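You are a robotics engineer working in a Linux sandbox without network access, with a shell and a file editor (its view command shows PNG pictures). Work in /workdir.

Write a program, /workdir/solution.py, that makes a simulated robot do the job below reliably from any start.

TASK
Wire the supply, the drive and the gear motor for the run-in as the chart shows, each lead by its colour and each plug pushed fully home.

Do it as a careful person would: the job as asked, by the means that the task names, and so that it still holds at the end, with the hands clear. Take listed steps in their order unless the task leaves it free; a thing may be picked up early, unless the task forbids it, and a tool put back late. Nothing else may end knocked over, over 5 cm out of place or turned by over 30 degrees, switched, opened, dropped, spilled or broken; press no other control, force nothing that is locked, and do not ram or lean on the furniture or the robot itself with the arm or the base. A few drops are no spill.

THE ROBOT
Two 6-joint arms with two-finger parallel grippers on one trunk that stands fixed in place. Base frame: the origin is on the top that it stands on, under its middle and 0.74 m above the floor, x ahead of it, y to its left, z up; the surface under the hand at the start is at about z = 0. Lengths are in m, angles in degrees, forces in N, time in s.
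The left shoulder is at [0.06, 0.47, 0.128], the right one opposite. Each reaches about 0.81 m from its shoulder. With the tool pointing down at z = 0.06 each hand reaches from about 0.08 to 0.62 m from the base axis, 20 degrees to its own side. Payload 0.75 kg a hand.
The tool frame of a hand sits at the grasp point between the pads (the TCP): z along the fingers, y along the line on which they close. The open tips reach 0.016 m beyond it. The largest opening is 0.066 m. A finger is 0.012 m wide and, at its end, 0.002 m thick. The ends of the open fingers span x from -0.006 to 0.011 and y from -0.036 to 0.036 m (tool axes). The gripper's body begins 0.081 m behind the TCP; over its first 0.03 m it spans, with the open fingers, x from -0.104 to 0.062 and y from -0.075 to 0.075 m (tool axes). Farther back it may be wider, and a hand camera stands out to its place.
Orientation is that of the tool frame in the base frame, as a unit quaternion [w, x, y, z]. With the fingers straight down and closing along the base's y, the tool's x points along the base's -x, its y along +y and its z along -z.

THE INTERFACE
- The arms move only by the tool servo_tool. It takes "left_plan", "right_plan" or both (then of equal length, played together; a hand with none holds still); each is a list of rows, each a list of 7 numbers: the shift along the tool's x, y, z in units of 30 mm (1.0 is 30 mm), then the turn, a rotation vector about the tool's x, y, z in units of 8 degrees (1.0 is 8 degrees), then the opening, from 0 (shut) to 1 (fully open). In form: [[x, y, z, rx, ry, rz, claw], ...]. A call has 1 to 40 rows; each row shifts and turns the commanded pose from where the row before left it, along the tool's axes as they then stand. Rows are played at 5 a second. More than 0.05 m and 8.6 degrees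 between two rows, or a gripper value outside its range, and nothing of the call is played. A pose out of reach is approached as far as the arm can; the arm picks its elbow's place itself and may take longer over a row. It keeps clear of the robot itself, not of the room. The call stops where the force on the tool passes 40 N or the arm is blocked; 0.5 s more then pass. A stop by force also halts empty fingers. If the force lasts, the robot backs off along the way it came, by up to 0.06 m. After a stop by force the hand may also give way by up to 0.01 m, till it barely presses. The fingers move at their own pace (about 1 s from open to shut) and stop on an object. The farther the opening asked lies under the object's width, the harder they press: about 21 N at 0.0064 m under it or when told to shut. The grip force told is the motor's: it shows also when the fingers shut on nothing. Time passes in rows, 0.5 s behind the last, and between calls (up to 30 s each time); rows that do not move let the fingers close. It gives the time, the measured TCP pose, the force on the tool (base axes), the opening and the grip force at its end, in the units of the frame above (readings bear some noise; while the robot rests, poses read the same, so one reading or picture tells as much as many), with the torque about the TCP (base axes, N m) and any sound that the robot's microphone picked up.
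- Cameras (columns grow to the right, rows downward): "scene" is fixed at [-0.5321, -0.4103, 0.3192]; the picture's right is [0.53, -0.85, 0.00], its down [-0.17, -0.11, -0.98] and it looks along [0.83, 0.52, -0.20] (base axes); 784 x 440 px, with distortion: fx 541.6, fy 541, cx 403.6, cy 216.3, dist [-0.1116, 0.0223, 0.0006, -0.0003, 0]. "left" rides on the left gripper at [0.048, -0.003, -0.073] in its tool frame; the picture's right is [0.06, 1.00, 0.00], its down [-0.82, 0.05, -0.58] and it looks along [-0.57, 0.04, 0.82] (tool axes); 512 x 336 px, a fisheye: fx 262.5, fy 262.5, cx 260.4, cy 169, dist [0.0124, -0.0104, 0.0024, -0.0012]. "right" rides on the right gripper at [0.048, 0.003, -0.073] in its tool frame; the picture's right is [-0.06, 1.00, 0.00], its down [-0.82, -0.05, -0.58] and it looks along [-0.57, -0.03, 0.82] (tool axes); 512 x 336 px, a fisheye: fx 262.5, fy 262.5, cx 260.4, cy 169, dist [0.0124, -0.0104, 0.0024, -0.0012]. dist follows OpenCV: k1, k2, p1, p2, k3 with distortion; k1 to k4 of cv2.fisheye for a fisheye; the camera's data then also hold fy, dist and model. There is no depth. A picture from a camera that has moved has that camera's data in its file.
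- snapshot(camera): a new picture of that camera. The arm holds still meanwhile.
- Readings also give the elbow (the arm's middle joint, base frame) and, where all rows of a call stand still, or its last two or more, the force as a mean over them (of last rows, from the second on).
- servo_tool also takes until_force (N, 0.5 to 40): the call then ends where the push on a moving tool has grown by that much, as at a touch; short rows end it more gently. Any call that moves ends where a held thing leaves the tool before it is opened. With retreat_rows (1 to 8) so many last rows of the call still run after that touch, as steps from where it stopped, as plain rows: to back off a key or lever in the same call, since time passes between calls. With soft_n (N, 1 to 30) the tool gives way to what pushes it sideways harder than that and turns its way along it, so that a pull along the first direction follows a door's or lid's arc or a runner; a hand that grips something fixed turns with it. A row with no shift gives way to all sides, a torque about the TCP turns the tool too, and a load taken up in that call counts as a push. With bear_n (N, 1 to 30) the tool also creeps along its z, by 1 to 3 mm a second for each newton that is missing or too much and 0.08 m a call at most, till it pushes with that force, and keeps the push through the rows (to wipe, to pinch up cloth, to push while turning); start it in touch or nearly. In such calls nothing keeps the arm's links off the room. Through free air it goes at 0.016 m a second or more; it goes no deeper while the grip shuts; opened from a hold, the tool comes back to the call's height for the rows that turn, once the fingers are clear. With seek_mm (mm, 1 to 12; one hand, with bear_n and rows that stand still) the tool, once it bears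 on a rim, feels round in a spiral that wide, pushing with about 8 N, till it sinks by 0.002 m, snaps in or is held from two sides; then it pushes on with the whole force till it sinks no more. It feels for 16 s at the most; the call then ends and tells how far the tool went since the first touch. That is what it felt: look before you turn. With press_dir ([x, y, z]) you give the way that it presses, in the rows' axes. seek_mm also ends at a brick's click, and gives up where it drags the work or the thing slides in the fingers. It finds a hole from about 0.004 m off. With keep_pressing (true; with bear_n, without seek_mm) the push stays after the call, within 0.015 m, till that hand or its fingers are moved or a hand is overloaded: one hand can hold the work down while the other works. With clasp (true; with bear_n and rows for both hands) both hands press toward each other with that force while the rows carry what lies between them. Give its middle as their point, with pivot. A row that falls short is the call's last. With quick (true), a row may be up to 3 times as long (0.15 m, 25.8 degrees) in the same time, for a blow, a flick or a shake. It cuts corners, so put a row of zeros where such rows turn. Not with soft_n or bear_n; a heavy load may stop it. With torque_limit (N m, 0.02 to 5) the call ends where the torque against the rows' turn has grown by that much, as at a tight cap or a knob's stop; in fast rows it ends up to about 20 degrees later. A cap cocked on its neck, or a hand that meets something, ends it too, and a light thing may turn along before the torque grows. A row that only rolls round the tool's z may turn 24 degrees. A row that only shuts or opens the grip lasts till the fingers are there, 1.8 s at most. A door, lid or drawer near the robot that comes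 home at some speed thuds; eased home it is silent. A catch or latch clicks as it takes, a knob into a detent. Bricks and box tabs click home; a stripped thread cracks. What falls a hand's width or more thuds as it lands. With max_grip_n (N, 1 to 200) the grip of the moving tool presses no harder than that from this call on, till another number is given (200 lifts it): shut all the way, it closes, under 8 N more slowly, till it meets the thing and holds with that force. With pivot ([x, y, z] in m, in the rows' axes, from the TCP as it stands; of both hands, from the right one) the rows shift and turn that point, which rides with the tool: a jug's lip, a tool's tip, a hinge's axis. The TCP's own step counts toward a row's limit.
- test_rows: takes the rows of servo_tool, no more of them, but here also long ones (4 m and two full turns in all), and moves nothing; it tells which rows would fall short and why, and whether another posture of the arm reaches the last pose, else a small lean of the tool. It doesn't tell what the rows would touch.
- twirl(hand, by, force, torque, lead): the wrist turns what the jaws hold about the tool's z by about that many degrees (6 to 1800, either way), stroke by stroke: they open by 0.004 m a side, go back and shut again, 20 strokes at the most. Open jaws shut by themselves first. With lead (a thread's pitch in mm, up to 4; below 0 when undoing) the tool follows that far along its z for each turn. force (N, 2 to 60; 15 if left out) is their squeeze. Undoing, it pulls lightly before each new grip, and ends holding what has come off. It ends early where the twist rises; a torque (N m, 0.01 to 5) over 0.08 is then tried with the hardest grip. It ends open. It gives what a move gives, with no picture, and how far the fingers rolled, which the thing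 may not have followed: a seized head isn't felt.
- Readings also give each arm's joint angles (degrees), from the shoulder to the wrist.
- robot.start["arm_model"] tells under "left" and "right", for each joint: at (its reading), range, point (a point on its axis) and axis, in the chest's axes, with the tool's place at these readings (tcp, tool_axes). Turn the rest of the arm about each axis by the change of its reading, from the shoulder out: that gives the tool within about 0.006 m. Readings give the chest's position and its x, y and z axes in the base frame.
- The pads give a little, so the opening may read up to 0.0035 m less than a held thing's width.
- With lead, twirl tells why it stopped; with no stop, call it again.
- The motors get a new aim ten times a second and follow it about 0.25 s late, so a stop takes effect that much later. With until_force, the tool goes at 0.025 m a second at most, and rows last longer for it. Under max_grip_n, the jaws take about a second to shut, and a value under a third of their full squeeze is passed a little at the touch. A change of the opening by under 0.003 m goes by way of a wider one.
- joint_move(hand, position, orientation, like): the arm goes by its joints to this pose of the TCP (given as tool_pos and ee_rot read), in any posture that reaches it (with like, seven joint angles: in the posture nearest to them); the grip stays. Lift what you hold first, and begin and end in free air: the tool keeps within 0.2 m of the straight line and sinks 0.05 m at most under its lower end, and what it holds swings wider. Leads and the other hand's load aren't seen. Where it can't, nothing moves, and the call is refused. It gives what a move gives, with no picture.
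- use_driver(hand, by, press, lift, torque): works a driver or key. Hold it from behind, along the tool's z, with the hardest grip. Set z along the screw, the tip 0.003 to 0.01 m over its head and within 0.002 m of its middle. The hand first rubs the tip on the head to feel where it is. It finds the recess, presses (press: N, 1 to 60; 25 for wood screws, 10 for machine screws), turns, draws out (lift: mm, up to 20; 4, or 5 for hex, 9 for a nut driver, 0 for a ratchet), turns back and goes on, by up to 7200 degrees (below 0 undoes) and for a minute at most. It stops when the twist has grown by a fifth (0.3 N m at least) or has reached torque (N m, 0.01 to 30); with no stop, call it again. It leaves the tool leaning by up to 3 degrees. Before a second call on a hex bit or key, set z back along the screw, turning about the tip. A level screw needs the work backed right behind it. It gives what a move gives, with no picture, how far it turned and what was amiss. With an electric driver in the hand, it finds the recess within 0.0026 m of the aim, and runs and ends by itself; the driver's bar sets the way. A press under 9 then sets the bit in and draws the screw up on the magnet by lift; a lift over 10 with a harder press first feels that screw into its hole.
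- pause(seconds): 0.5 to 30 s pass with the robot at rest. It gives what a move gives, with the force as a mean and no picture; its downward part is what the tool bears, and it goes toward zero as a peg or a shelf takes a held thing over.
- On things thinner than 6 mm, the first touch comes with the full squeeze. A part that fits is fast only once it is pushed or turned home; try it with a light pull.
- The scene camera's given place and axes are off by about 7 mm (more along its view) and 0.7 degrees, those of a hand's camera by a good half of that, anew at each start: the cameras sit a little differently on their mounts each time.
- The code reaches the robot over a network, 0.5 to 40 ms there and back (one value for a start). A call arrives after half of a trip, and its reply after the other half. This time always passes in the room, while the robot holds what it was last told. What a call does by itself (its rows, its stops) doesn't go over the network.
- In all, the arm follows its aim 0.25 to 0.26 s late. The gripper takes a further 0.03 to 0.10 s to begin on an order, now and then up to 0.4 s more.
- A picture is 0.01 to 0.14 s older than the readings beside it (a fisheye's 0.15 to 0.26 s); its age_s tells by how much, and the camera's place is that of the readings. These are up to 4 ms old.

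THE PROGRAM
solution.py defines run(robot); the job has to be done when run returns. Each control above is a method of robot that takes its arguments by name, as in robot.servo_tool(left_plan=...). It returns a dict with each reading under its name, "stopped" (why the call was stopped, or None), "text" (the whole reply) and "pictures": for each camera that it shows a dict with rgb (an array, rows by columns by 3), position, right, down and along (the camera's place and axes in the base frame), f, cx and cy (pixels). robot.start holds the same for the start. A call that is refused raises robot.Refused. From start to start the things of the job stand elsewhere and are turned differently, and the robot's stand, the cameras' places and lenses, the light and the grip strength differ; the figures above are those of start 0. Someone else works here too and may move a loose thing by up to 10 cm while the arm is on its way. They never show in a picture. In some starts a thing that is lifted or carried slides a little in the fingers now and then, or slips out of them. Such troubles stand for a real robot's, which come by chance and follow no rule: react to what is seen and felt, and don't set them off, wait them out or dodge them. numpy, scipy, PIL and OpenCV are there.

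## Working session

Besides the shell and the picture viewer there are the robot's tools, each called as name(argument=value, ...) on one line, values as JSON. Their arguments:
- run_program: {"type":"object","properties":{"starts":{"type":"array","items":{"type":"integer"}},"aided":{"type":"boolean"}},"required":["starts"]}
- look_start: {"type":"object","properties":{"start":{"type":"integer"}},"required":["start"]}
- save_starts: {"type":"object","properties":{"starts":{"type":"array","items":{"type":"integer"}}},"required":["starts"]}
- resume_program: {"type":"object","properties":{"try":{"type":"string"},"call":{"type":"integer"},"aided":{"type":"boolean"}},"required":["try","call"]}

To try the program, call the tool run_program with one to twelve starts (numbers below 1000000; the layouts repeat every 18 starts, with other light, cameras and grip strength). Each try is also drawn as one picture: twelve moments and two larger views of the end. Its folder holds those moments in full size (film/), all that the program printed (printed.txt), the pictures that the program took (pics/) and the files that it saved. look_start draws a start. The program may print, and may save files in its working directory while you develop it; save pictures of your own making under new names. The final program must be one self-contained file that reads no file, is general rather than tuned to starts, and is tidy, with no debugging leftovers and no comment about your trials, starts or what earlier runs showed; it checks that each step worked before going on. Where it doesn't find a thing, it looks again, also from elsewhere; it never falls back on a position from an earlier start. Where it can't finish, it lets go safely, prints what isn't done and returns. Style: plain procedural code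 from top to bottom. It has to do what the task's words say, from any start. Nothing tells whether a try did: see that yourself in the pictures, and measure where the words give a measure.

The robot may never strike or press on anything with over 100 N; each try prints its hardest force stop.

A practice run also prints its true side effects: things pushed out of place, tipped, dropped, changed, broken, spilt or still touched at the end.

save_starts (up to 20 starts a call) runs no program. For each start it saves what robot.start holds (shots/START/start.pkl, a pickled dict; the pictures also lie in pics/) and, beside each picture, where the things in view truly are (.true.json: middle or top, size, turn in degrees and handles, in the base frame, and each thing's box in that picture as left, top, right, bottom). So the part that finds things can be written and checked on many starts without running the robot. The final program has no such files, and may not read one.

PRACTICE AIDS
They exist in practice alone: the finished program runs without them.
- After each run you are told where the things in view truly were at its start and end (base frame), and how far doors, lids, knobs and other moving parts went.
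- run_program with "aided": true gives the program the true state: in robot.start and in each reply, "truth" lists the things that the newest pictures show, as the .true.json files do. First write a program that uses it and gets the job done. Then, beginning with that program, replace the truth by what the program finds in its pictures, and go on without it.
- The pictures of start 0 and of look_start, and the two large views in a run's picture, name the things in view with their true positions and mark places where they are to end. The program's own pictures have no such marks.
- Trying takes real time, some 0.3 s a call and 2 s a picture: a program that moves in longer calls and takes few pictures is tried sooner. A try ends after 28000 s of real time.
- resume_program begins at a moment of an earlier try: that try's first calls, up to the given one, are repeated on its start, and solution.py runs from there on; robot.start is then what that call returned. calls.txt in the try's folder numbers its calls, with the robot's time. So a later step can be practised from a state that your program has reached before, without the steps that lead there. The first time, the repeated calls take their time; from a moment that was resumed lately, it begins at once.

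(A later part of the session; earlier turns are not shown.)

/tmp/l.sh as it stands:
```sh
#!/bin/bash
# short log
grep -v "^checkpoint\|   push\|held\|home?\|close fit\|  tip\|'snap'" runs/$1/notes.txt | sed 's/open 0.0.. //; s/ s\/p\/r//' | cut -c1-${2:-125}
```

```bash
cd /workdir; ls; wc -l src/*.py; /tmp/l.sh 046_start54 200 | tail -80
```

```text
dev
keep
pics
runs
shots
solution.py
src
start0
v
   238 src/a_base.py
    92 src/b_bench.py
   128 src/c_move.py
   184 src/d_calib.py
    98 src/e_plug.py
   196 src/f_route.py
   116 src/g_start.py
   343 src/h_find.py
   519 src/i_pick.py
   253 src/j_insert.py
   143 src/k_run.py
  2310 total
[0] bench [ 0.2258 -0.0157  0.5439] chart 24 V
[36] learnt [True, True] [30, 25]
[36] == LEAD green 0 [0, 0, 0, 0] {'red': -1.1, 'black': -1.0, 'orange': -2.9, 'green': -3.3}
[36] GRIP right green motor ENCODER body [-0.139 -0.23 ] -88 0 19 -5 cost 0.4
[43] shut 0.0 0.0148 [-1.6 -0.5 -0. ]
[44] pull [-0.1375 -0.2296] to [-0.1   -0.329  0.09 ] -78 end [-0.1883  0.1183] -> [-0.1667  0.0064] 101
[64] == LEAD green 1 [0, 0, 0, 0] {'red': -1.1, 'black': -1.0, 'orange': -2.8, 'green': -3.4}
[66] survey right -0.13 0.1 -20 [([-0.165, 0.008], 102, 0, 0.88)]
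[66] GRIP right green None cable [-0.158 -0.036] 90 180 0 -10 cost 4.7
[72] shut 0.0 0.0024 [ 2.6 -0.6 -0.4]
[73] lay down at [-0.1008 -0.052   0.0159] [-101.6425    0.      -10.    ] 
[78] == LEAD green 1 [0, 0, 0, 1] {'red': -1.1, 'black': -1.0, 'orange': -2.8, 'green': -3.4}
[80] survey right -0.11 0.06 0 [([-0.087, 0.001], 71, 0, 0.87)]
[80] GRIP right green ENCODER body [-0.087  0.001] 71 0 19 0 cost 0.3
[87] shut 0.0 0.0147 [0.3 0.3 1. ]
[109] == LEAD orange 2 [0, 0, 0, 0] {'red': -1.1, 'black': -1.0, 'orange': -2.8}
[109] GRIP right orange motor POWER body [-0.207 -0.187] -110 180 -27 0 cost 2.6
[111] not there [([-0.13, 0.157], 97, 0, 1.0), ([-0.165, -0.188], -128, 0, 0.88)]
[111] == LEAD orange 2 [0, 0, 1, 0] {'red': -1.1, 'black': -1.0, 'orange': -2.2}
[111] GRIP right orange None body [-0.165 -0.188] -128 180 10 0 cost 4.9
[113] crowded 4.931068392645482 0.4403739654658703
[113] == LEAD red 2 [0, 0, 2, 0] {'red': -1.1, 'black': -1.0, 'orange': 0.3}
[113] GRIP left red 24 V body [-0.054  0.324] 79 0 14 -11 cost 0.9
[121] shut 0.0 0.0142 [ 0.3  0.9 -0.1]
[122] pull [-0.0542  0.3245] to [-0.07   0.319  0.265] 78 end [-0.1234 -0.0245] -> [-0.1041  0.1115] -97
[141] == LEAD red 3 [0, 0, 2, 0] {'red': -3.0, 'black': -1.0, 'orange': 0.3}
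[143] survey left -0.11 0.06 0 [([-0.09, 0.104], -65, 0, 1.0)]
[143] GRIP left red + body [-0.09   0.104] -65 0 19 0 cost 0.2
[150] shut 0.0 0.0138 [ 0.2 -0.1  2.2]
[174] == LEAD black 4 [0, 0, 2, 0] {'black': -1.0, 'orange': 0.1}
[174] GRIP left black 0 V body [-0.046  0.214] 78 -8 19 -11 cost 1.1
[181] shut 0.0 0.0141 [-0.9  0.3  0.5]
[182] pull [-0.0459  0.2136] to [-0.07   0.359  0.09 ] 78 end [-0.0524 -0.1378] -> [-0.066   0.0204] -84
[202] == LEAD black 5 [0, 0, 2, 0] {'black': -3.1, 'orange': 0.1}
[204] survey left -0.11 0.06 0 []
[207] survey right -0.11 0.06 0 []
[210] survey left -0.11 0.21 0 []
[212] survey left -0.05 0.06 -20 []
[214] survey left -0.13 0.1 -20 []
[214] GRIP left black None cable [-0.08   0.044] 90 180 0 0 cost 1.7
[216] not there [([-0.086, 0.016], -97, 0, 0.87)]
[216] == LEAD black 5 [0, 1, 2, 0] {'black': -3.7, 'orange': -0.4}
[216] GRIP left black - body [-0.086  0.016] -97 8 19 0 cost 4.3
[223] shut 0.0 0.0139 [-0.1 -2.7  3.8]
[247] == LEAD orange 6 [0, 0, 2, 0] {'orange': -0.4}
[247] GRIP right orange None body [-0.151 -0.188] -120 180 10 0 cost 5.0
[250] not there [([-0.125, 0.159], 103, 0, 1.0), ([-0.113, -0.121], -145, 0, 0.86)]
[250] == LEAD orange 6 [0, 0, 3, 0] {'orange': 2.0}
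[250] GRIP right orange None cable [-0.098 -0.018] 90 180 0 0 cost 4.4
[252] not there [([-0.117, -0.127], -138, 0, 1.0), ([-0.125, 0.159], 103, 0, 1.0)]
[252] == LEAD orange 6 [0, 0, 4, 0] {'orange': 2.6}
[252] GRIP right orange None cable [-0.032 -0.038] 30 0 15 -10 cost 6.0
[258] shut 0.0 0.0018 [-0.5  0.3  0.4]
[259] lay down at [-0.1116  0.104   0.0175] [ 90.4181  14.7669 -10.3453] 
[268] survey left -0.11 0.06 0 [([-0.13, 0.124], -129, 0, 1.0), ([-0.107, -0.032], -96, 0, 1.0)]
[268] == LEAD orange 6 [0, 0, 5, 0] {'orange': 1.4}
[268] GRIP left orange motor POWER body [-0.107 -0.032] -96 0 19 0 cost 3.4
[275] shut 0.0 0.0139 [-2.4 -0.  -1.4]
[334] lay down at [-0.1     0.0006  0.0191] [-90.  19.   0.] 
[341] survey left -0.11 0.06 0 [([-0.11, 0.004], -46, 0, 1.0), ([-0.141, 0.05], -144, 0, 0.72)]
[341] == LEAD orange 6 [0, 0, 6, 0] {'orange': 1.8}
[341] GRIP left orange motor POWER body [-0.11   0.004] -46 0 19 0 cost 3.1
[348] shut 0.0 0.0139 [-0.2 -1.2  0.7]
[409] lay down at [-0.1003 -0.0295  0.0191] [-60.  19.   0.] 
[416] survey left -0.11 0.06 0 [([-0.107, -0.032], -44, 0, 1.0), ([-0.147, 0.035], -168, 0, 0.64)]
[416] == LEAD orange 6 [0, 0, 7, 0] {'orange': 2.5}
[416] GRIP left orange MOTOR body [-0.147  0.035] -168 0 19 0 cost 2.6
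[418] crowded 3.7061937706578347 0.0
[418] == LEAD orange 6 [0, 0, 8, 0] {'orange': 3.2}
[418] GRIP left orange motor POWER body [-0.107 -0.031] -44 0 19 0 cost 4.1
[425] shut 0.0 0.0139 [ 0.1 -1.   0.1]
[517] lay down at [-0.0805 -0.0297  0.0191] [-30.  19.  -0.] 
[524] survey left -0.11 0.06 0 [([-0.082, -0.029], -18, 0, 1.0), ([-0.146, 0.014], -152, 0, 0.72)]
[524] == LEAD orange 6 [0, 0, 9, 0] {'orange': 4.4}
[524] GRIP left orange MOTOR body [-0.146  0.014] -152 0 19 0 cost 1.2
[526] crowded 3.5742775329699175 0.0
[526] == LEAD orange 6 [0, 0, 10, 0] {'orange': 6.2}
[526] GRIP left orange motor POWER body [-0.082 -0.029] -18 0 19 0 cost 3.4
[533] shut 0.0 0.0138 [ 0.5  0.4 -0.5]
```

```bash
cd /workdir; cat src/j_insert.py src/k_run.py
```

```text
# ---------------------------------------------------------------- plugging in

# How far before and above its socket a plug may be brought, and how far a round one may be rolled about its pin.
STAND_OFFS = ((0.028, 0.03), (0.018, 0.025), (0.012, 0.01))
ENTRY_ROLLS = (0, 10, -10, 20, -20, 25, -25, 30, -30, 40, -40, 48, -48)

# How much higher the pin is aimed after each miss.
SEARCH_HEIGHTS = (0.0, 0.0, 0.0015, -0.0015, 0.003, -0.003)
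JOINT_STIFFNESS = np.array([2.6, 4.0, 4.9, 1.2, 2.4, 0.2])
MOST_PRESSES = 4


def sharp_camera(job, view):
    """The camera's pose, set right by the discs that the view shows."""
    discs = disc_edges(view, camera_of(job, view), 8)
    if not discs:
        return camera_of(job, view)

    def residual(x):
        misses = disc_misses(view, camera_of(job, dict(view, q=view["q"] + x)), discs)
        return (misses + job[view["hand"]]["errors"][17]) / EDGE_NOISE

    return camera_of(job, dict(view, q=view["q"] + least_squares(residual, np.zeros(6), np.zeros(6), np.full(6, 0.1))))


def aim_pose(colour, name, held, roll, gap):
    """The tool's pose that has the held plug square before a socket, the pin's tip this far from the face."""
    return compose((socket_place(name) - [gap + PIN_LENGTH[colour], 0, 0], rot_x(roll)), invert(held))


def entry_for(job, grip, held, margin):
    """The best roll, stand-off and lift with which the hand can bring the held plug home, or None.

    The wrist may not turn so far from where it took the plug that it winds up the cable.
    """
    hand, colour, name, best = grip["hand"], grip["colour"], grip["socket"], (np.inf, None)
    rolls = (0,) if colour == "green" else ENTRY_ROLLS
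    for roll, (stand_off, lift) in itertools.product(rolls, STAND_OFFS[1:] if grip["pitch"] < 0 else STAND_OFFS):
        cost = abs(roll) / 20 + (STAND_OFFS[0][0] - stand_off) / 0.006
        home = aim_pose(colour, name, held, roll, -PIN_LENGTH[colour])
        q = feasible(job, hand, home, 0.024, margin) if cost < best[0] else None
        if q is not None and (grip["wound"] is None or abs(wound_heading(job, hand, q) - grip["wound"]) < 165):
            before = aim_pose(colour, name, held, roll, stand_off)
            joints = [q] + [feasible(job, hand, moved(before, [0, 0, rise]), 0.024, margin) for rise in (0, lift)]
            if all(each is not None for each in joints) and np.ptp(joints, axis=0).max() < 40:
                best = min(best, (cost + softness(joints[1]), (roll, stand_off, lift)), key=lambda option: option[0])
    return best[1]


def beside_disc(view, camera, name):
    """The view without the socket's disc, against which a plug of the same colour has no outline."""
    rim = project(view, apply(invert(camera), disc_rim(name, radius=DISC_RADIUS + 0.0015)))
    return dict(view, open=cv2.fillPoly(view["open"].copy(), [np.round(rim).astype(np.int32)], 0))


def see_held(job, grip, held, touching):
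    """The plug's pose in the hand, if it is made out, and how far the tip's true place is off the arm's reading.

    The plug is taken to sit as before unless it fits clearly better tilted, or slid away.
    """
    hand, colour = grip["hand"], grip["colour"]
    view = look(job, hand)
    camera = sharp_camera(job, view)
    view = beside_disc(view, camera, grip["socket"])
    true_tool = compose(camera, invert(camera_in_tool(job[hand])))
    fits, rise, roll = [], 0.0012 if touching else 0.0004, 2.0 if colour == "green" else 0.1
    loose = [0.005, 0.0005, 0.002, 3 * roll, 12, 3], (14, 8, 4, 3, 3)
    for doubt, tilt, spread, reaches in ((0.0, 0, [0.002, 0.0004, rise, roll, 0.4, 1], (6, 3, 3)),
                                         (0.1, 0, [0.002, 0.0004, rise, roll, 5, 1], (7, 4, 3)),
                                         (0.2, 0, *loose), (0.25, 22, *loose), (0.25, -22, *loose)):
        plug, share = fit_plug(view, colour, camera, compose(true_tool, tilted(held, tilt)), spread, reaches, touching)
        fits.append((share - doubt, compose(invert(true_tool), plug)))
        note("   held", round(share, 2), *show_held(fits[-1][1]))
        if share > 0.85:
            break
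    share, held = max(fits, key=lambda fit: fit[0])
    tip = apply(held, [PIN_LENGTH[colour], 0, 0])
    note("   tip", ((apply(true_tool, tip) - socket_place(grip["socket"])) * 1000).round(1), "off", ((apply(tool(job, hand), tip) - apply(true_tool, tip)) * 1000).round(1))
    return (held if share > 0.25 and holds(job, grip) else None), apply(tool(job, hand), tip) - apply(true_tool, tip)


def line_up(job, hand, pose, tip):
    """Creep up to a pose until the tip is in line with its place there."""
    for back in (0.003, 0.001, 0.0, 0.0, 0.0):
        if not follow(job, hand, [job[hand]["q"] + nudge_for(job, hand, moved(pose, [-back, 0, 0]), tip)], learn=0.35):
            return
        miss = apply(tool(job, hand), tip) - apply(pose, tip)
        if back < 0.002 and np.linalg.norm(miss[1:]) < 0.0004:
            return


def give_of(job, hand):
    """The shift and turn of the soft arm for each metre that it gives way under a push on the faces."""
    slope = (job[hand]["footing"][1] @ jacobian(hand, job[hand]["q"]).reshape(2, 3, 6)).reshape(6, 6)
    give = slope @ (slope[0] / JOINT_STIFFNESS)
    return give / give[0]


def press_toward(job, hand, pose):
    """Send the tool toward a pose, the last of the way straight at the faces; True if it was not stopped."""
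    if job[hand]["unsure"]:
        take_over(job, hand, 0.0)
    near, goal = (joints_for(job, hand, moved(pose, [-back, 0, 0])) for back in (0.0005, 0.0))
    path = None if near is None or goal is None else straight_path(job, hand, job[hand]["q"], near, 0.008)
    return path is not None and follow(job, hand, path + [goal], learn=0.0)


def push_home(job, hand, pose, tip, mouth):
    """Push the tip in, counted from its pose at the face, until it bears up; gives its depth and if it snapped home.

    What the force reads at first is the friction of the joints.  The push is gentle until the tip is past the mouth.
    """
    already, lean, snapped, forces = len(job["heard"]), np.zeros(3), False, []
    depth = command = (apply(tool(job, hand), tip) - apply(pose, tip))[0]
    while command < 0.05:
        command += 0.002 if snapped else 0.0035
        give = (depth > 0.0025) * (command - depth) * give_of(job, hand)
        free = press_toward(job, hand, (pose[0] + lean + [command, give[1], 0], turn(give[3:]) @ pose[1]))
        depth = (apply(tool(job, hand), tip) - apply(pose, tip))[0]
        note("   push", round(command * 1000), ((apply(tool(job, hand), tip) - apply(pose, tip)) * 1000).round(1), job[hand]["force"], (lean * 1000).round(1))
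        forces.append(-job[hand]["footing"][1][0] @ job[hand]["force"])
        friction = np.clip(max(forces[0], forces[:2][-1] - 3), 2, 11)
        most_push, most_lead = (13, 0.013) if snapped else (17, 0.025) if depth > mouth else (10, 0.011)
        snapped = "snap" in job["heard"][already:]
        if not free or forces[-1] > most_push + friction or command - depth > most_lead + 0.0006 * friction:
            break
        if depth > 0.0025 and not snapped:
            lean -= (apply(tool(job, hand), PAD) - apply(pose, PAD)) * [0, 0.7, 0.7]
    return depth, snapped


def carry(job, hand, held, goal):
    """Travel with a plug in the hand; True if the arm got there with it."""
    job[hand]["load"] = [np.r_[apply(held, [x, 0, 0]), radius]
                         for x, radius in ((0.008, 0.005), (-0.007, 0.008), (-0.03, 0.008))]
    arrived = go(job, hand, goal, margin=0.008)
    job[hand]["load"] = []
    return arrived


def pull_through(job, grip, held, end):
    """Draw the lead out and up, so that its other end slides from under the rest and comes to lie before its socket.

    The cable leaves the held plug straight back.  Turned far while it hangs, it would roll the square plug over.
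    """
    hand, colour = grip["hand"], grip["colour"]
    name = next(name for name in job["chart"][colour] if name != grip["socket"])
    start, own = middle_of(grip["plug"]), SOCKETS[grip["socket"]][1]
    side, options = np.sign(own - SOCKETS[name][1]), []
    above = [other for other in wired(job) if beyond_arc(job, other, np.linspace(start, end, 20)).min() < -0.005]
    below = [other for other in wired(job) if other not in above]
    outs, heights = np.arange(0, 0.17, 0.02), np.arange(0.09, 0.27, 0.025)
    for x, out, z, heading in itertools.product((-0.07, -0.1, -0.13), outs, heights, (78, 60, 40, 0)):
        plug = plug_at((x, own + side * out), side * heading, z)
        trailing = dragged(end, apply(grip["plug"], BEHIND), apply(plug, BEHIND))
        caught = any(beyond_arc(job, other, middle_of(trailing)) * beyond_arc(job, other, before_socket(name)) < 0
                     for other in above)
        propped = max(under_arcs(job, below, apply(trailing, [-back, 0, 0])) for back in (0.06, 0.09, 0.12))
        twist = abs(wrap(heading_of(trailing) + 180 - side * heading)) * z / (2.5 if colour == "green" else 15)
        cost = (waiting_cost(job, colour, name, trailing) + 5 * caught + 2.5 * propped + twist
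                + curl_cost(colour, [home_pose(grip["socket"])], trailing) + z / 0.25 + out / 0.3 + abs(x + 0.1) / 0.2)
        options.append((cost, plug, trailing))
    for _, plug, trailing in sorted(options, key=lambda option: option[0]):
        goal = feasible(job, hand, compose(plug, invert(held)), 0.02, 0.02)
        if goal is not None and abs(wound_heading(job, hand, goal) - wound_heading(job, hand, job[hand]["q"])) < 180:
            note("pull", start[:2], "to", middle_of(plug), round(heading_of(plug)), "end", end[:2], "->", middle_of(trailing)[:2], round(heading_of(trailing)))
            job["expected"][colour] = middle_of(trailing)
            return carry(job, hand, held, goal)
    return True


def plug_in(job, grip, held):
    """Carry the held plug to its socket and push it home; True if it snapped in."""
    hand, colour, name = grip["hand"], grip["colour"], grip["socket"]
    entry = entry_for(job, grip, held, 0.002) or entry_for(job, grip, held, -0.003)
    if entry is None:
        return False
    roll, stand_off, lift = entry
    above = moved(aim_pose(colour, name, held, roll, stand_off), [0, 0, lift])
    arrived = carry(job, hand, held, joints_for(job, hand, above))
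    checkpoint(job, grip=grip, held=held)
    misses, jams, mouth = 0, 0, PIN_LENGTH[colour] / 4
    for _ in SEARCH_HEIGHTS if arrived else ():
        if jams > 2 or not (holds(job, grip) and slide(job, hand, aim_pose(colour, name, held, roll, stand_off))):
            break
        held, off = see_held(job, grip, held, False)
        if held is None or any(feasible(job, hand, aim_pose(colour, name, held, roll, gap), 0.024, -0.004) is None
                               for gap in (0.009, -PIN_LENGTH[colour])):
            note("   lost, or no room to push")
            break
        tip = apply(held, [PIN_LENGTH[colour], 0, 0])
        pose = moved(aim_pose(colour, name, held, roll, 0), off + [0, 0, SEARCH_HEIGHTS[misses]])
        slide(job, hand, moved(pose, [-0.009, 0, 0]))
        line_up(job, hand, moved(pose, [-0.002, 0, 0]), tip)
        depth, snapped = push_home(job, hand, pose, tip, mouth)
        if snapped:
            return True
        held = see_held(job, grip, held, depth < mouth)[0] or held
        misses, jams = misses + int(depth < mouth), jams + int(depth >= mouth)
        while (stand_off > 0.013
               and feasible(job, hand, aim_pose(colour, name, held, roll, stand_off), 0.024, 0.0) is None):
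            stand_off -= 0.003
    return False


def plug_gap(job, view, colour, name):
    """How far the plug's body stands off its socket in a view; None where the socket holds no plug."""
    camera, home = sharp_camera(job, view), home_pose(name)
    plug, share = fit_plug(beside_disc(view, camera, name), colour, camera, home, [0.003, 0.0005, 0.0002, 3, 1, 2])
    pixels = project(view, apply(compose(invert(camera), home), BODY_POINTS[2:]))
    shown = lead_likeness(sample(view["image"], pixels), colour).mean()
    note("   home?", name, round(share, 2), round(shown, 2), ((plug[0] - socket_place(name)) * 1000).round(1), turn_of(plug[1]).round(1))
    return -plug[0][0] if share > 0.35 else 0.0 if shown > 0.5 else None


def checking_grips(job, colour, name):
    """Ways to hover over a socket, ready to press its plug: the hand, the plug's pose in it, roll and joint angles."""
    plug = lying(np.zeros(2), 0, LYING_HEIGHT)
    without = dict(job, plugged=[other for other in job["plugged"] if other != name])
    hands = sorted(HANDS, key=lambda each: stretch(job, each, socket_place(name)) + 0.8 * (each != job["working"]))
    for hand, pitch in itertools.product(hands, (27, 18, 9, 6, 2, -1)):
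        grip = {"hand": hand, "colour": colour, "socket": name, "plug": plug, "spot": body_spot(plug), "cable": False,
                "swing": 0, "pitch": pitch, "roll": 0, "back": rear_hold(pitch), "wound": None}
        held = held_pose(grip_pose(grip), grip)
        entry = entry_for(without, grip, held, 0.0)
        for back in () if entry is None else (0.05, 0.04, 0.06, 0.03):
            home = aim_pose(colour, name, held, entry[0], -PIN_LENGTH[colour])
            above = feasible(job, hand, backed_off(home, back), 0.034, 0.002)
            if above is not None:
                yield hand, held, entry[0], above


def confirm(job, colour, name):
    """Look at a plug that snapped in, and press it home if it stands off; False if it is seen not to be in."""
    presses, looked = 0, False
    grips = itertools.cycle(itertools.islice(checking_grips(job, colour, name), 3))
    for hand, held, roll, above in itertools.islice(grips, MOST_PRESSES + 1):
        work_with(job, hand)
        if not go(job, hand, above, 0.034, 0.008):
            continue
        gap, looked = plug_gap(job, look(job, hand), colour, name), True
        if gap is not None and gap < (0.002 if presses else 0.0013):
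            return True
        if gap is not None and presses < MOST_PRESSES:
            at_face, presses = aim_pose(colour, name, held, roll, 0), presses + 1
            pose = moved(at_face, [PIN_LENGTH[colour] - gap, 0, 0])
            if slide(job, hand, backed_off(pose, 0.006)) and slide(job, hand, pose):
                send(job, hand, [], 0.0, rest=5)
                push_home(job, hand, at_face, apply(held, [PIN_LENGTH[colour], 0, 0]), 0.0)
            let_go(job, hand, 0.026)
    return not looked


# ---------------------------------------------------------------- the job

# A lead is given up after so many setbacks, and no new step is begun after so many seconds.
MOST_SETBACKS = 20
MOST_TIME = 1800.0


def put_back(job, grip):
    """Lay a plug that did not go in back on the bench."""
    hand = grip["hand"]
    place, axes = tool(job, hand)
    slide(job, hand, (np.r_[min(place[0], -0.055), place[1:]], axes), learn=0.0)
    if job[hand]["opening"] < 0.001:
        let_go(job, hand, grip["opening"])
    else:
        draw_back(job, hand)
        lay_down(job, grip)


def work_on(job, grip):
    """Take one step with a lead: plug one end in, or lay it where it can be taken.  True if a plug went home."""
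    note("GRIP", *show_grip(grip))
    colour, hand, name = grip["colour"], grip["hand"], grip["socket"]
    others = [(plug, 0.6) for plug in free_plugs(job, colour) if plug is not grip["plug"]]
    towing = towed_plug(job, colour, grip["plug"]) is not None
    end = middle_of(others[0][0]) if others else apply(grip["plug"], [-CABLE_LENGTH - 0.06, 0, 0])
    job["expected"][colour] = middle_of(grip["plug"])
    grip = take_hold(job, grip)
    if grip is None:
        return False
    held = held_pose(tool(job, hand), grip, job[hand]["opening"])
    draw_back(job, hand)
    if not holds(job, grip):
        note("slipped")
        put_back(job, grip)
    elif name is None:
        lay_down(job, grip)
    elif (len(open_sockets(job, colour)) == 1 or pull_through(job, grip, held, end)) and plug_in(job, grip, held):
        let_go(job, hand, 0.026)
        job["plugged"].append(name)
        job["doubted"] = False
        job["setbacks"] = {each: min(count, PATIENCE) * (each != colour) for each, count in job["setbacks"].items()}
        check_plug(job, colour, name)
    else:
        put_back(job, grip)
    forget(job, colour)
    if name not in job["plugged"] and not towing:
        job["lying"][colour], job["expected"][colour] = others, tool(job, hand)[0]
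    return name in job["plugged"]


def check_plug(job, colour, name):
    """Count a socket as open again if its plug is not home."""
    if not confirm(job, colour, name):
        job["plugged"].remove(name)
        job["expected"].pop(colour, None)
        job["setbacks"][colour] += 1
        forget(job, colour)


def check_plugs(job):
    """Look at every plug that was put in; True if all are still home."""
    job["heard"], count = "", len(job["plugged"])
    for name in sorted(job["plugged"], key=lambda name: SOCKETS[name][1] * own_side(job, job["working"]), reverse=True):
        check_plug(job, SOCKETS[name][0], name)
    return len(job["plugged"]) == count


def unfinished(job):
    return [colour for colour in COLOURS
            if open_sockets(job, colour) and job["setbacks"][colour] < MOST_SETBACKS and job["time"] < MOST_TIME]


def hindrances(job, colour):
    """For each other lead, how much this one's arc would hang in the way of the plug that is to be taken next."""
    return {other: max([under_arcs(job, [colour], middle_of(plug)) for plug in plugs_to_take(job, other)], default=0.0)
            for other in unfinished(job) if other != colour}


def reluctance(job, colour):
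    """A begun lead comes first, then one that lies free, is in no other's way and need not climb over an arc later.

    Where the middle of the bench is out of reach the inner sockets come first; but before that the green lead is towed
    clear, as the others might drag it there.
    """
    plugs, begun = plugs_to_take(job, colour), len(open_sockets(job, colour)) == 1
    crowded = min([12 * crowding(job, colour, apply(plug, ROOM_POINTS)) for plug in plugs], default=2.0)
    behind = ramp(np.mean([middle_of(plug)[0] for plug in free_plugs(job, colour)] or [0.0]), -0.11, -0.16)
    enclosed = sum(beyond_arc(job, colour, middle_of(plug)) < 0
                   for other in hindrances(job, colour) for plug in plugs_to_take(job, other))
    outward = abs(SOCKETS[next_socket(job, colour)][1])
    urgent = colour == "green" and bool(towing_plugs(job, colour))
    order = 120 * outward - 12 * urgent if inner_first(job, colour) and not begun else -5 * outward
    return (3 * sum(hindrances(job, colour).values()) + min(crowded, 2.0) + 0.4 * enclosed - 2 * behind + order
            + 0.7 * max(0, job["setbacks"][colour] - 1) - 5 * begun)


def wire_up(job):
    """Take one step after another, each with the lead that is readiest, until all are wired or given up."""
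    while unfinished(job):
        colour = min(unfinished(job), key=lambda each: reluctance(job, each))
        checkpoint(job)
        note("== LEAD", colour, len(job["plugged"]), list(job["setbacks"].values()), {each: round(float(reluctance(job, each)), 1) for each in unfinished(job)})
        survey(job, colour)
        in_way = [other for other, amount in hindrances(job, colour).items()
                  if amount > 0.7 and job["setbacks"][other] < 2]
        if in_way and len(open_sockets(job, colour)) == 2 and not towing_plugs(job, colour):
            colour = in_way[0]
            grip = shifting_grip(job, colour)
        elif roll_flat(job, colour):
            job["setbacks"][colour] += 1
            continue
        else:
            grip = plugging_grip(job, colour) or shifting_grip(job, colour) or passing_grip(job, colour)
        if grip is None:
            note("no grip for", colour)
            job["setbacks"][colour] += 1
            forget(job, colour)
        if grip is None or not work_on(job, grip):
            job["setbacks"][colour] += 1
            if not filled_sockets(job, colour):
                survey(job, colour)
        if "pop" in job["heard"]:
            check_plugs(job)


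def run(robot):
    job = new_job(robot)
    try:
        if get_ready(job):
            wire_up(job)
            while not check_plugs(job):
                wire_up(job)
            for hand in HANDS:
                park(job, hand)
    except robot.Refused as refusal:
        print(f"The robot refused a call: {refusal}")
        robot.servo_tool(**{hand + "_plan": [[0, 0, 0, 0, 0, 0, 0.5]] * 5 for hand in HANDS})
    for colour in COLOURS:
        for name in open_sockets(job, colour):
            print(f"Not done: the {colour} lead is not plugged into {name}.")
```

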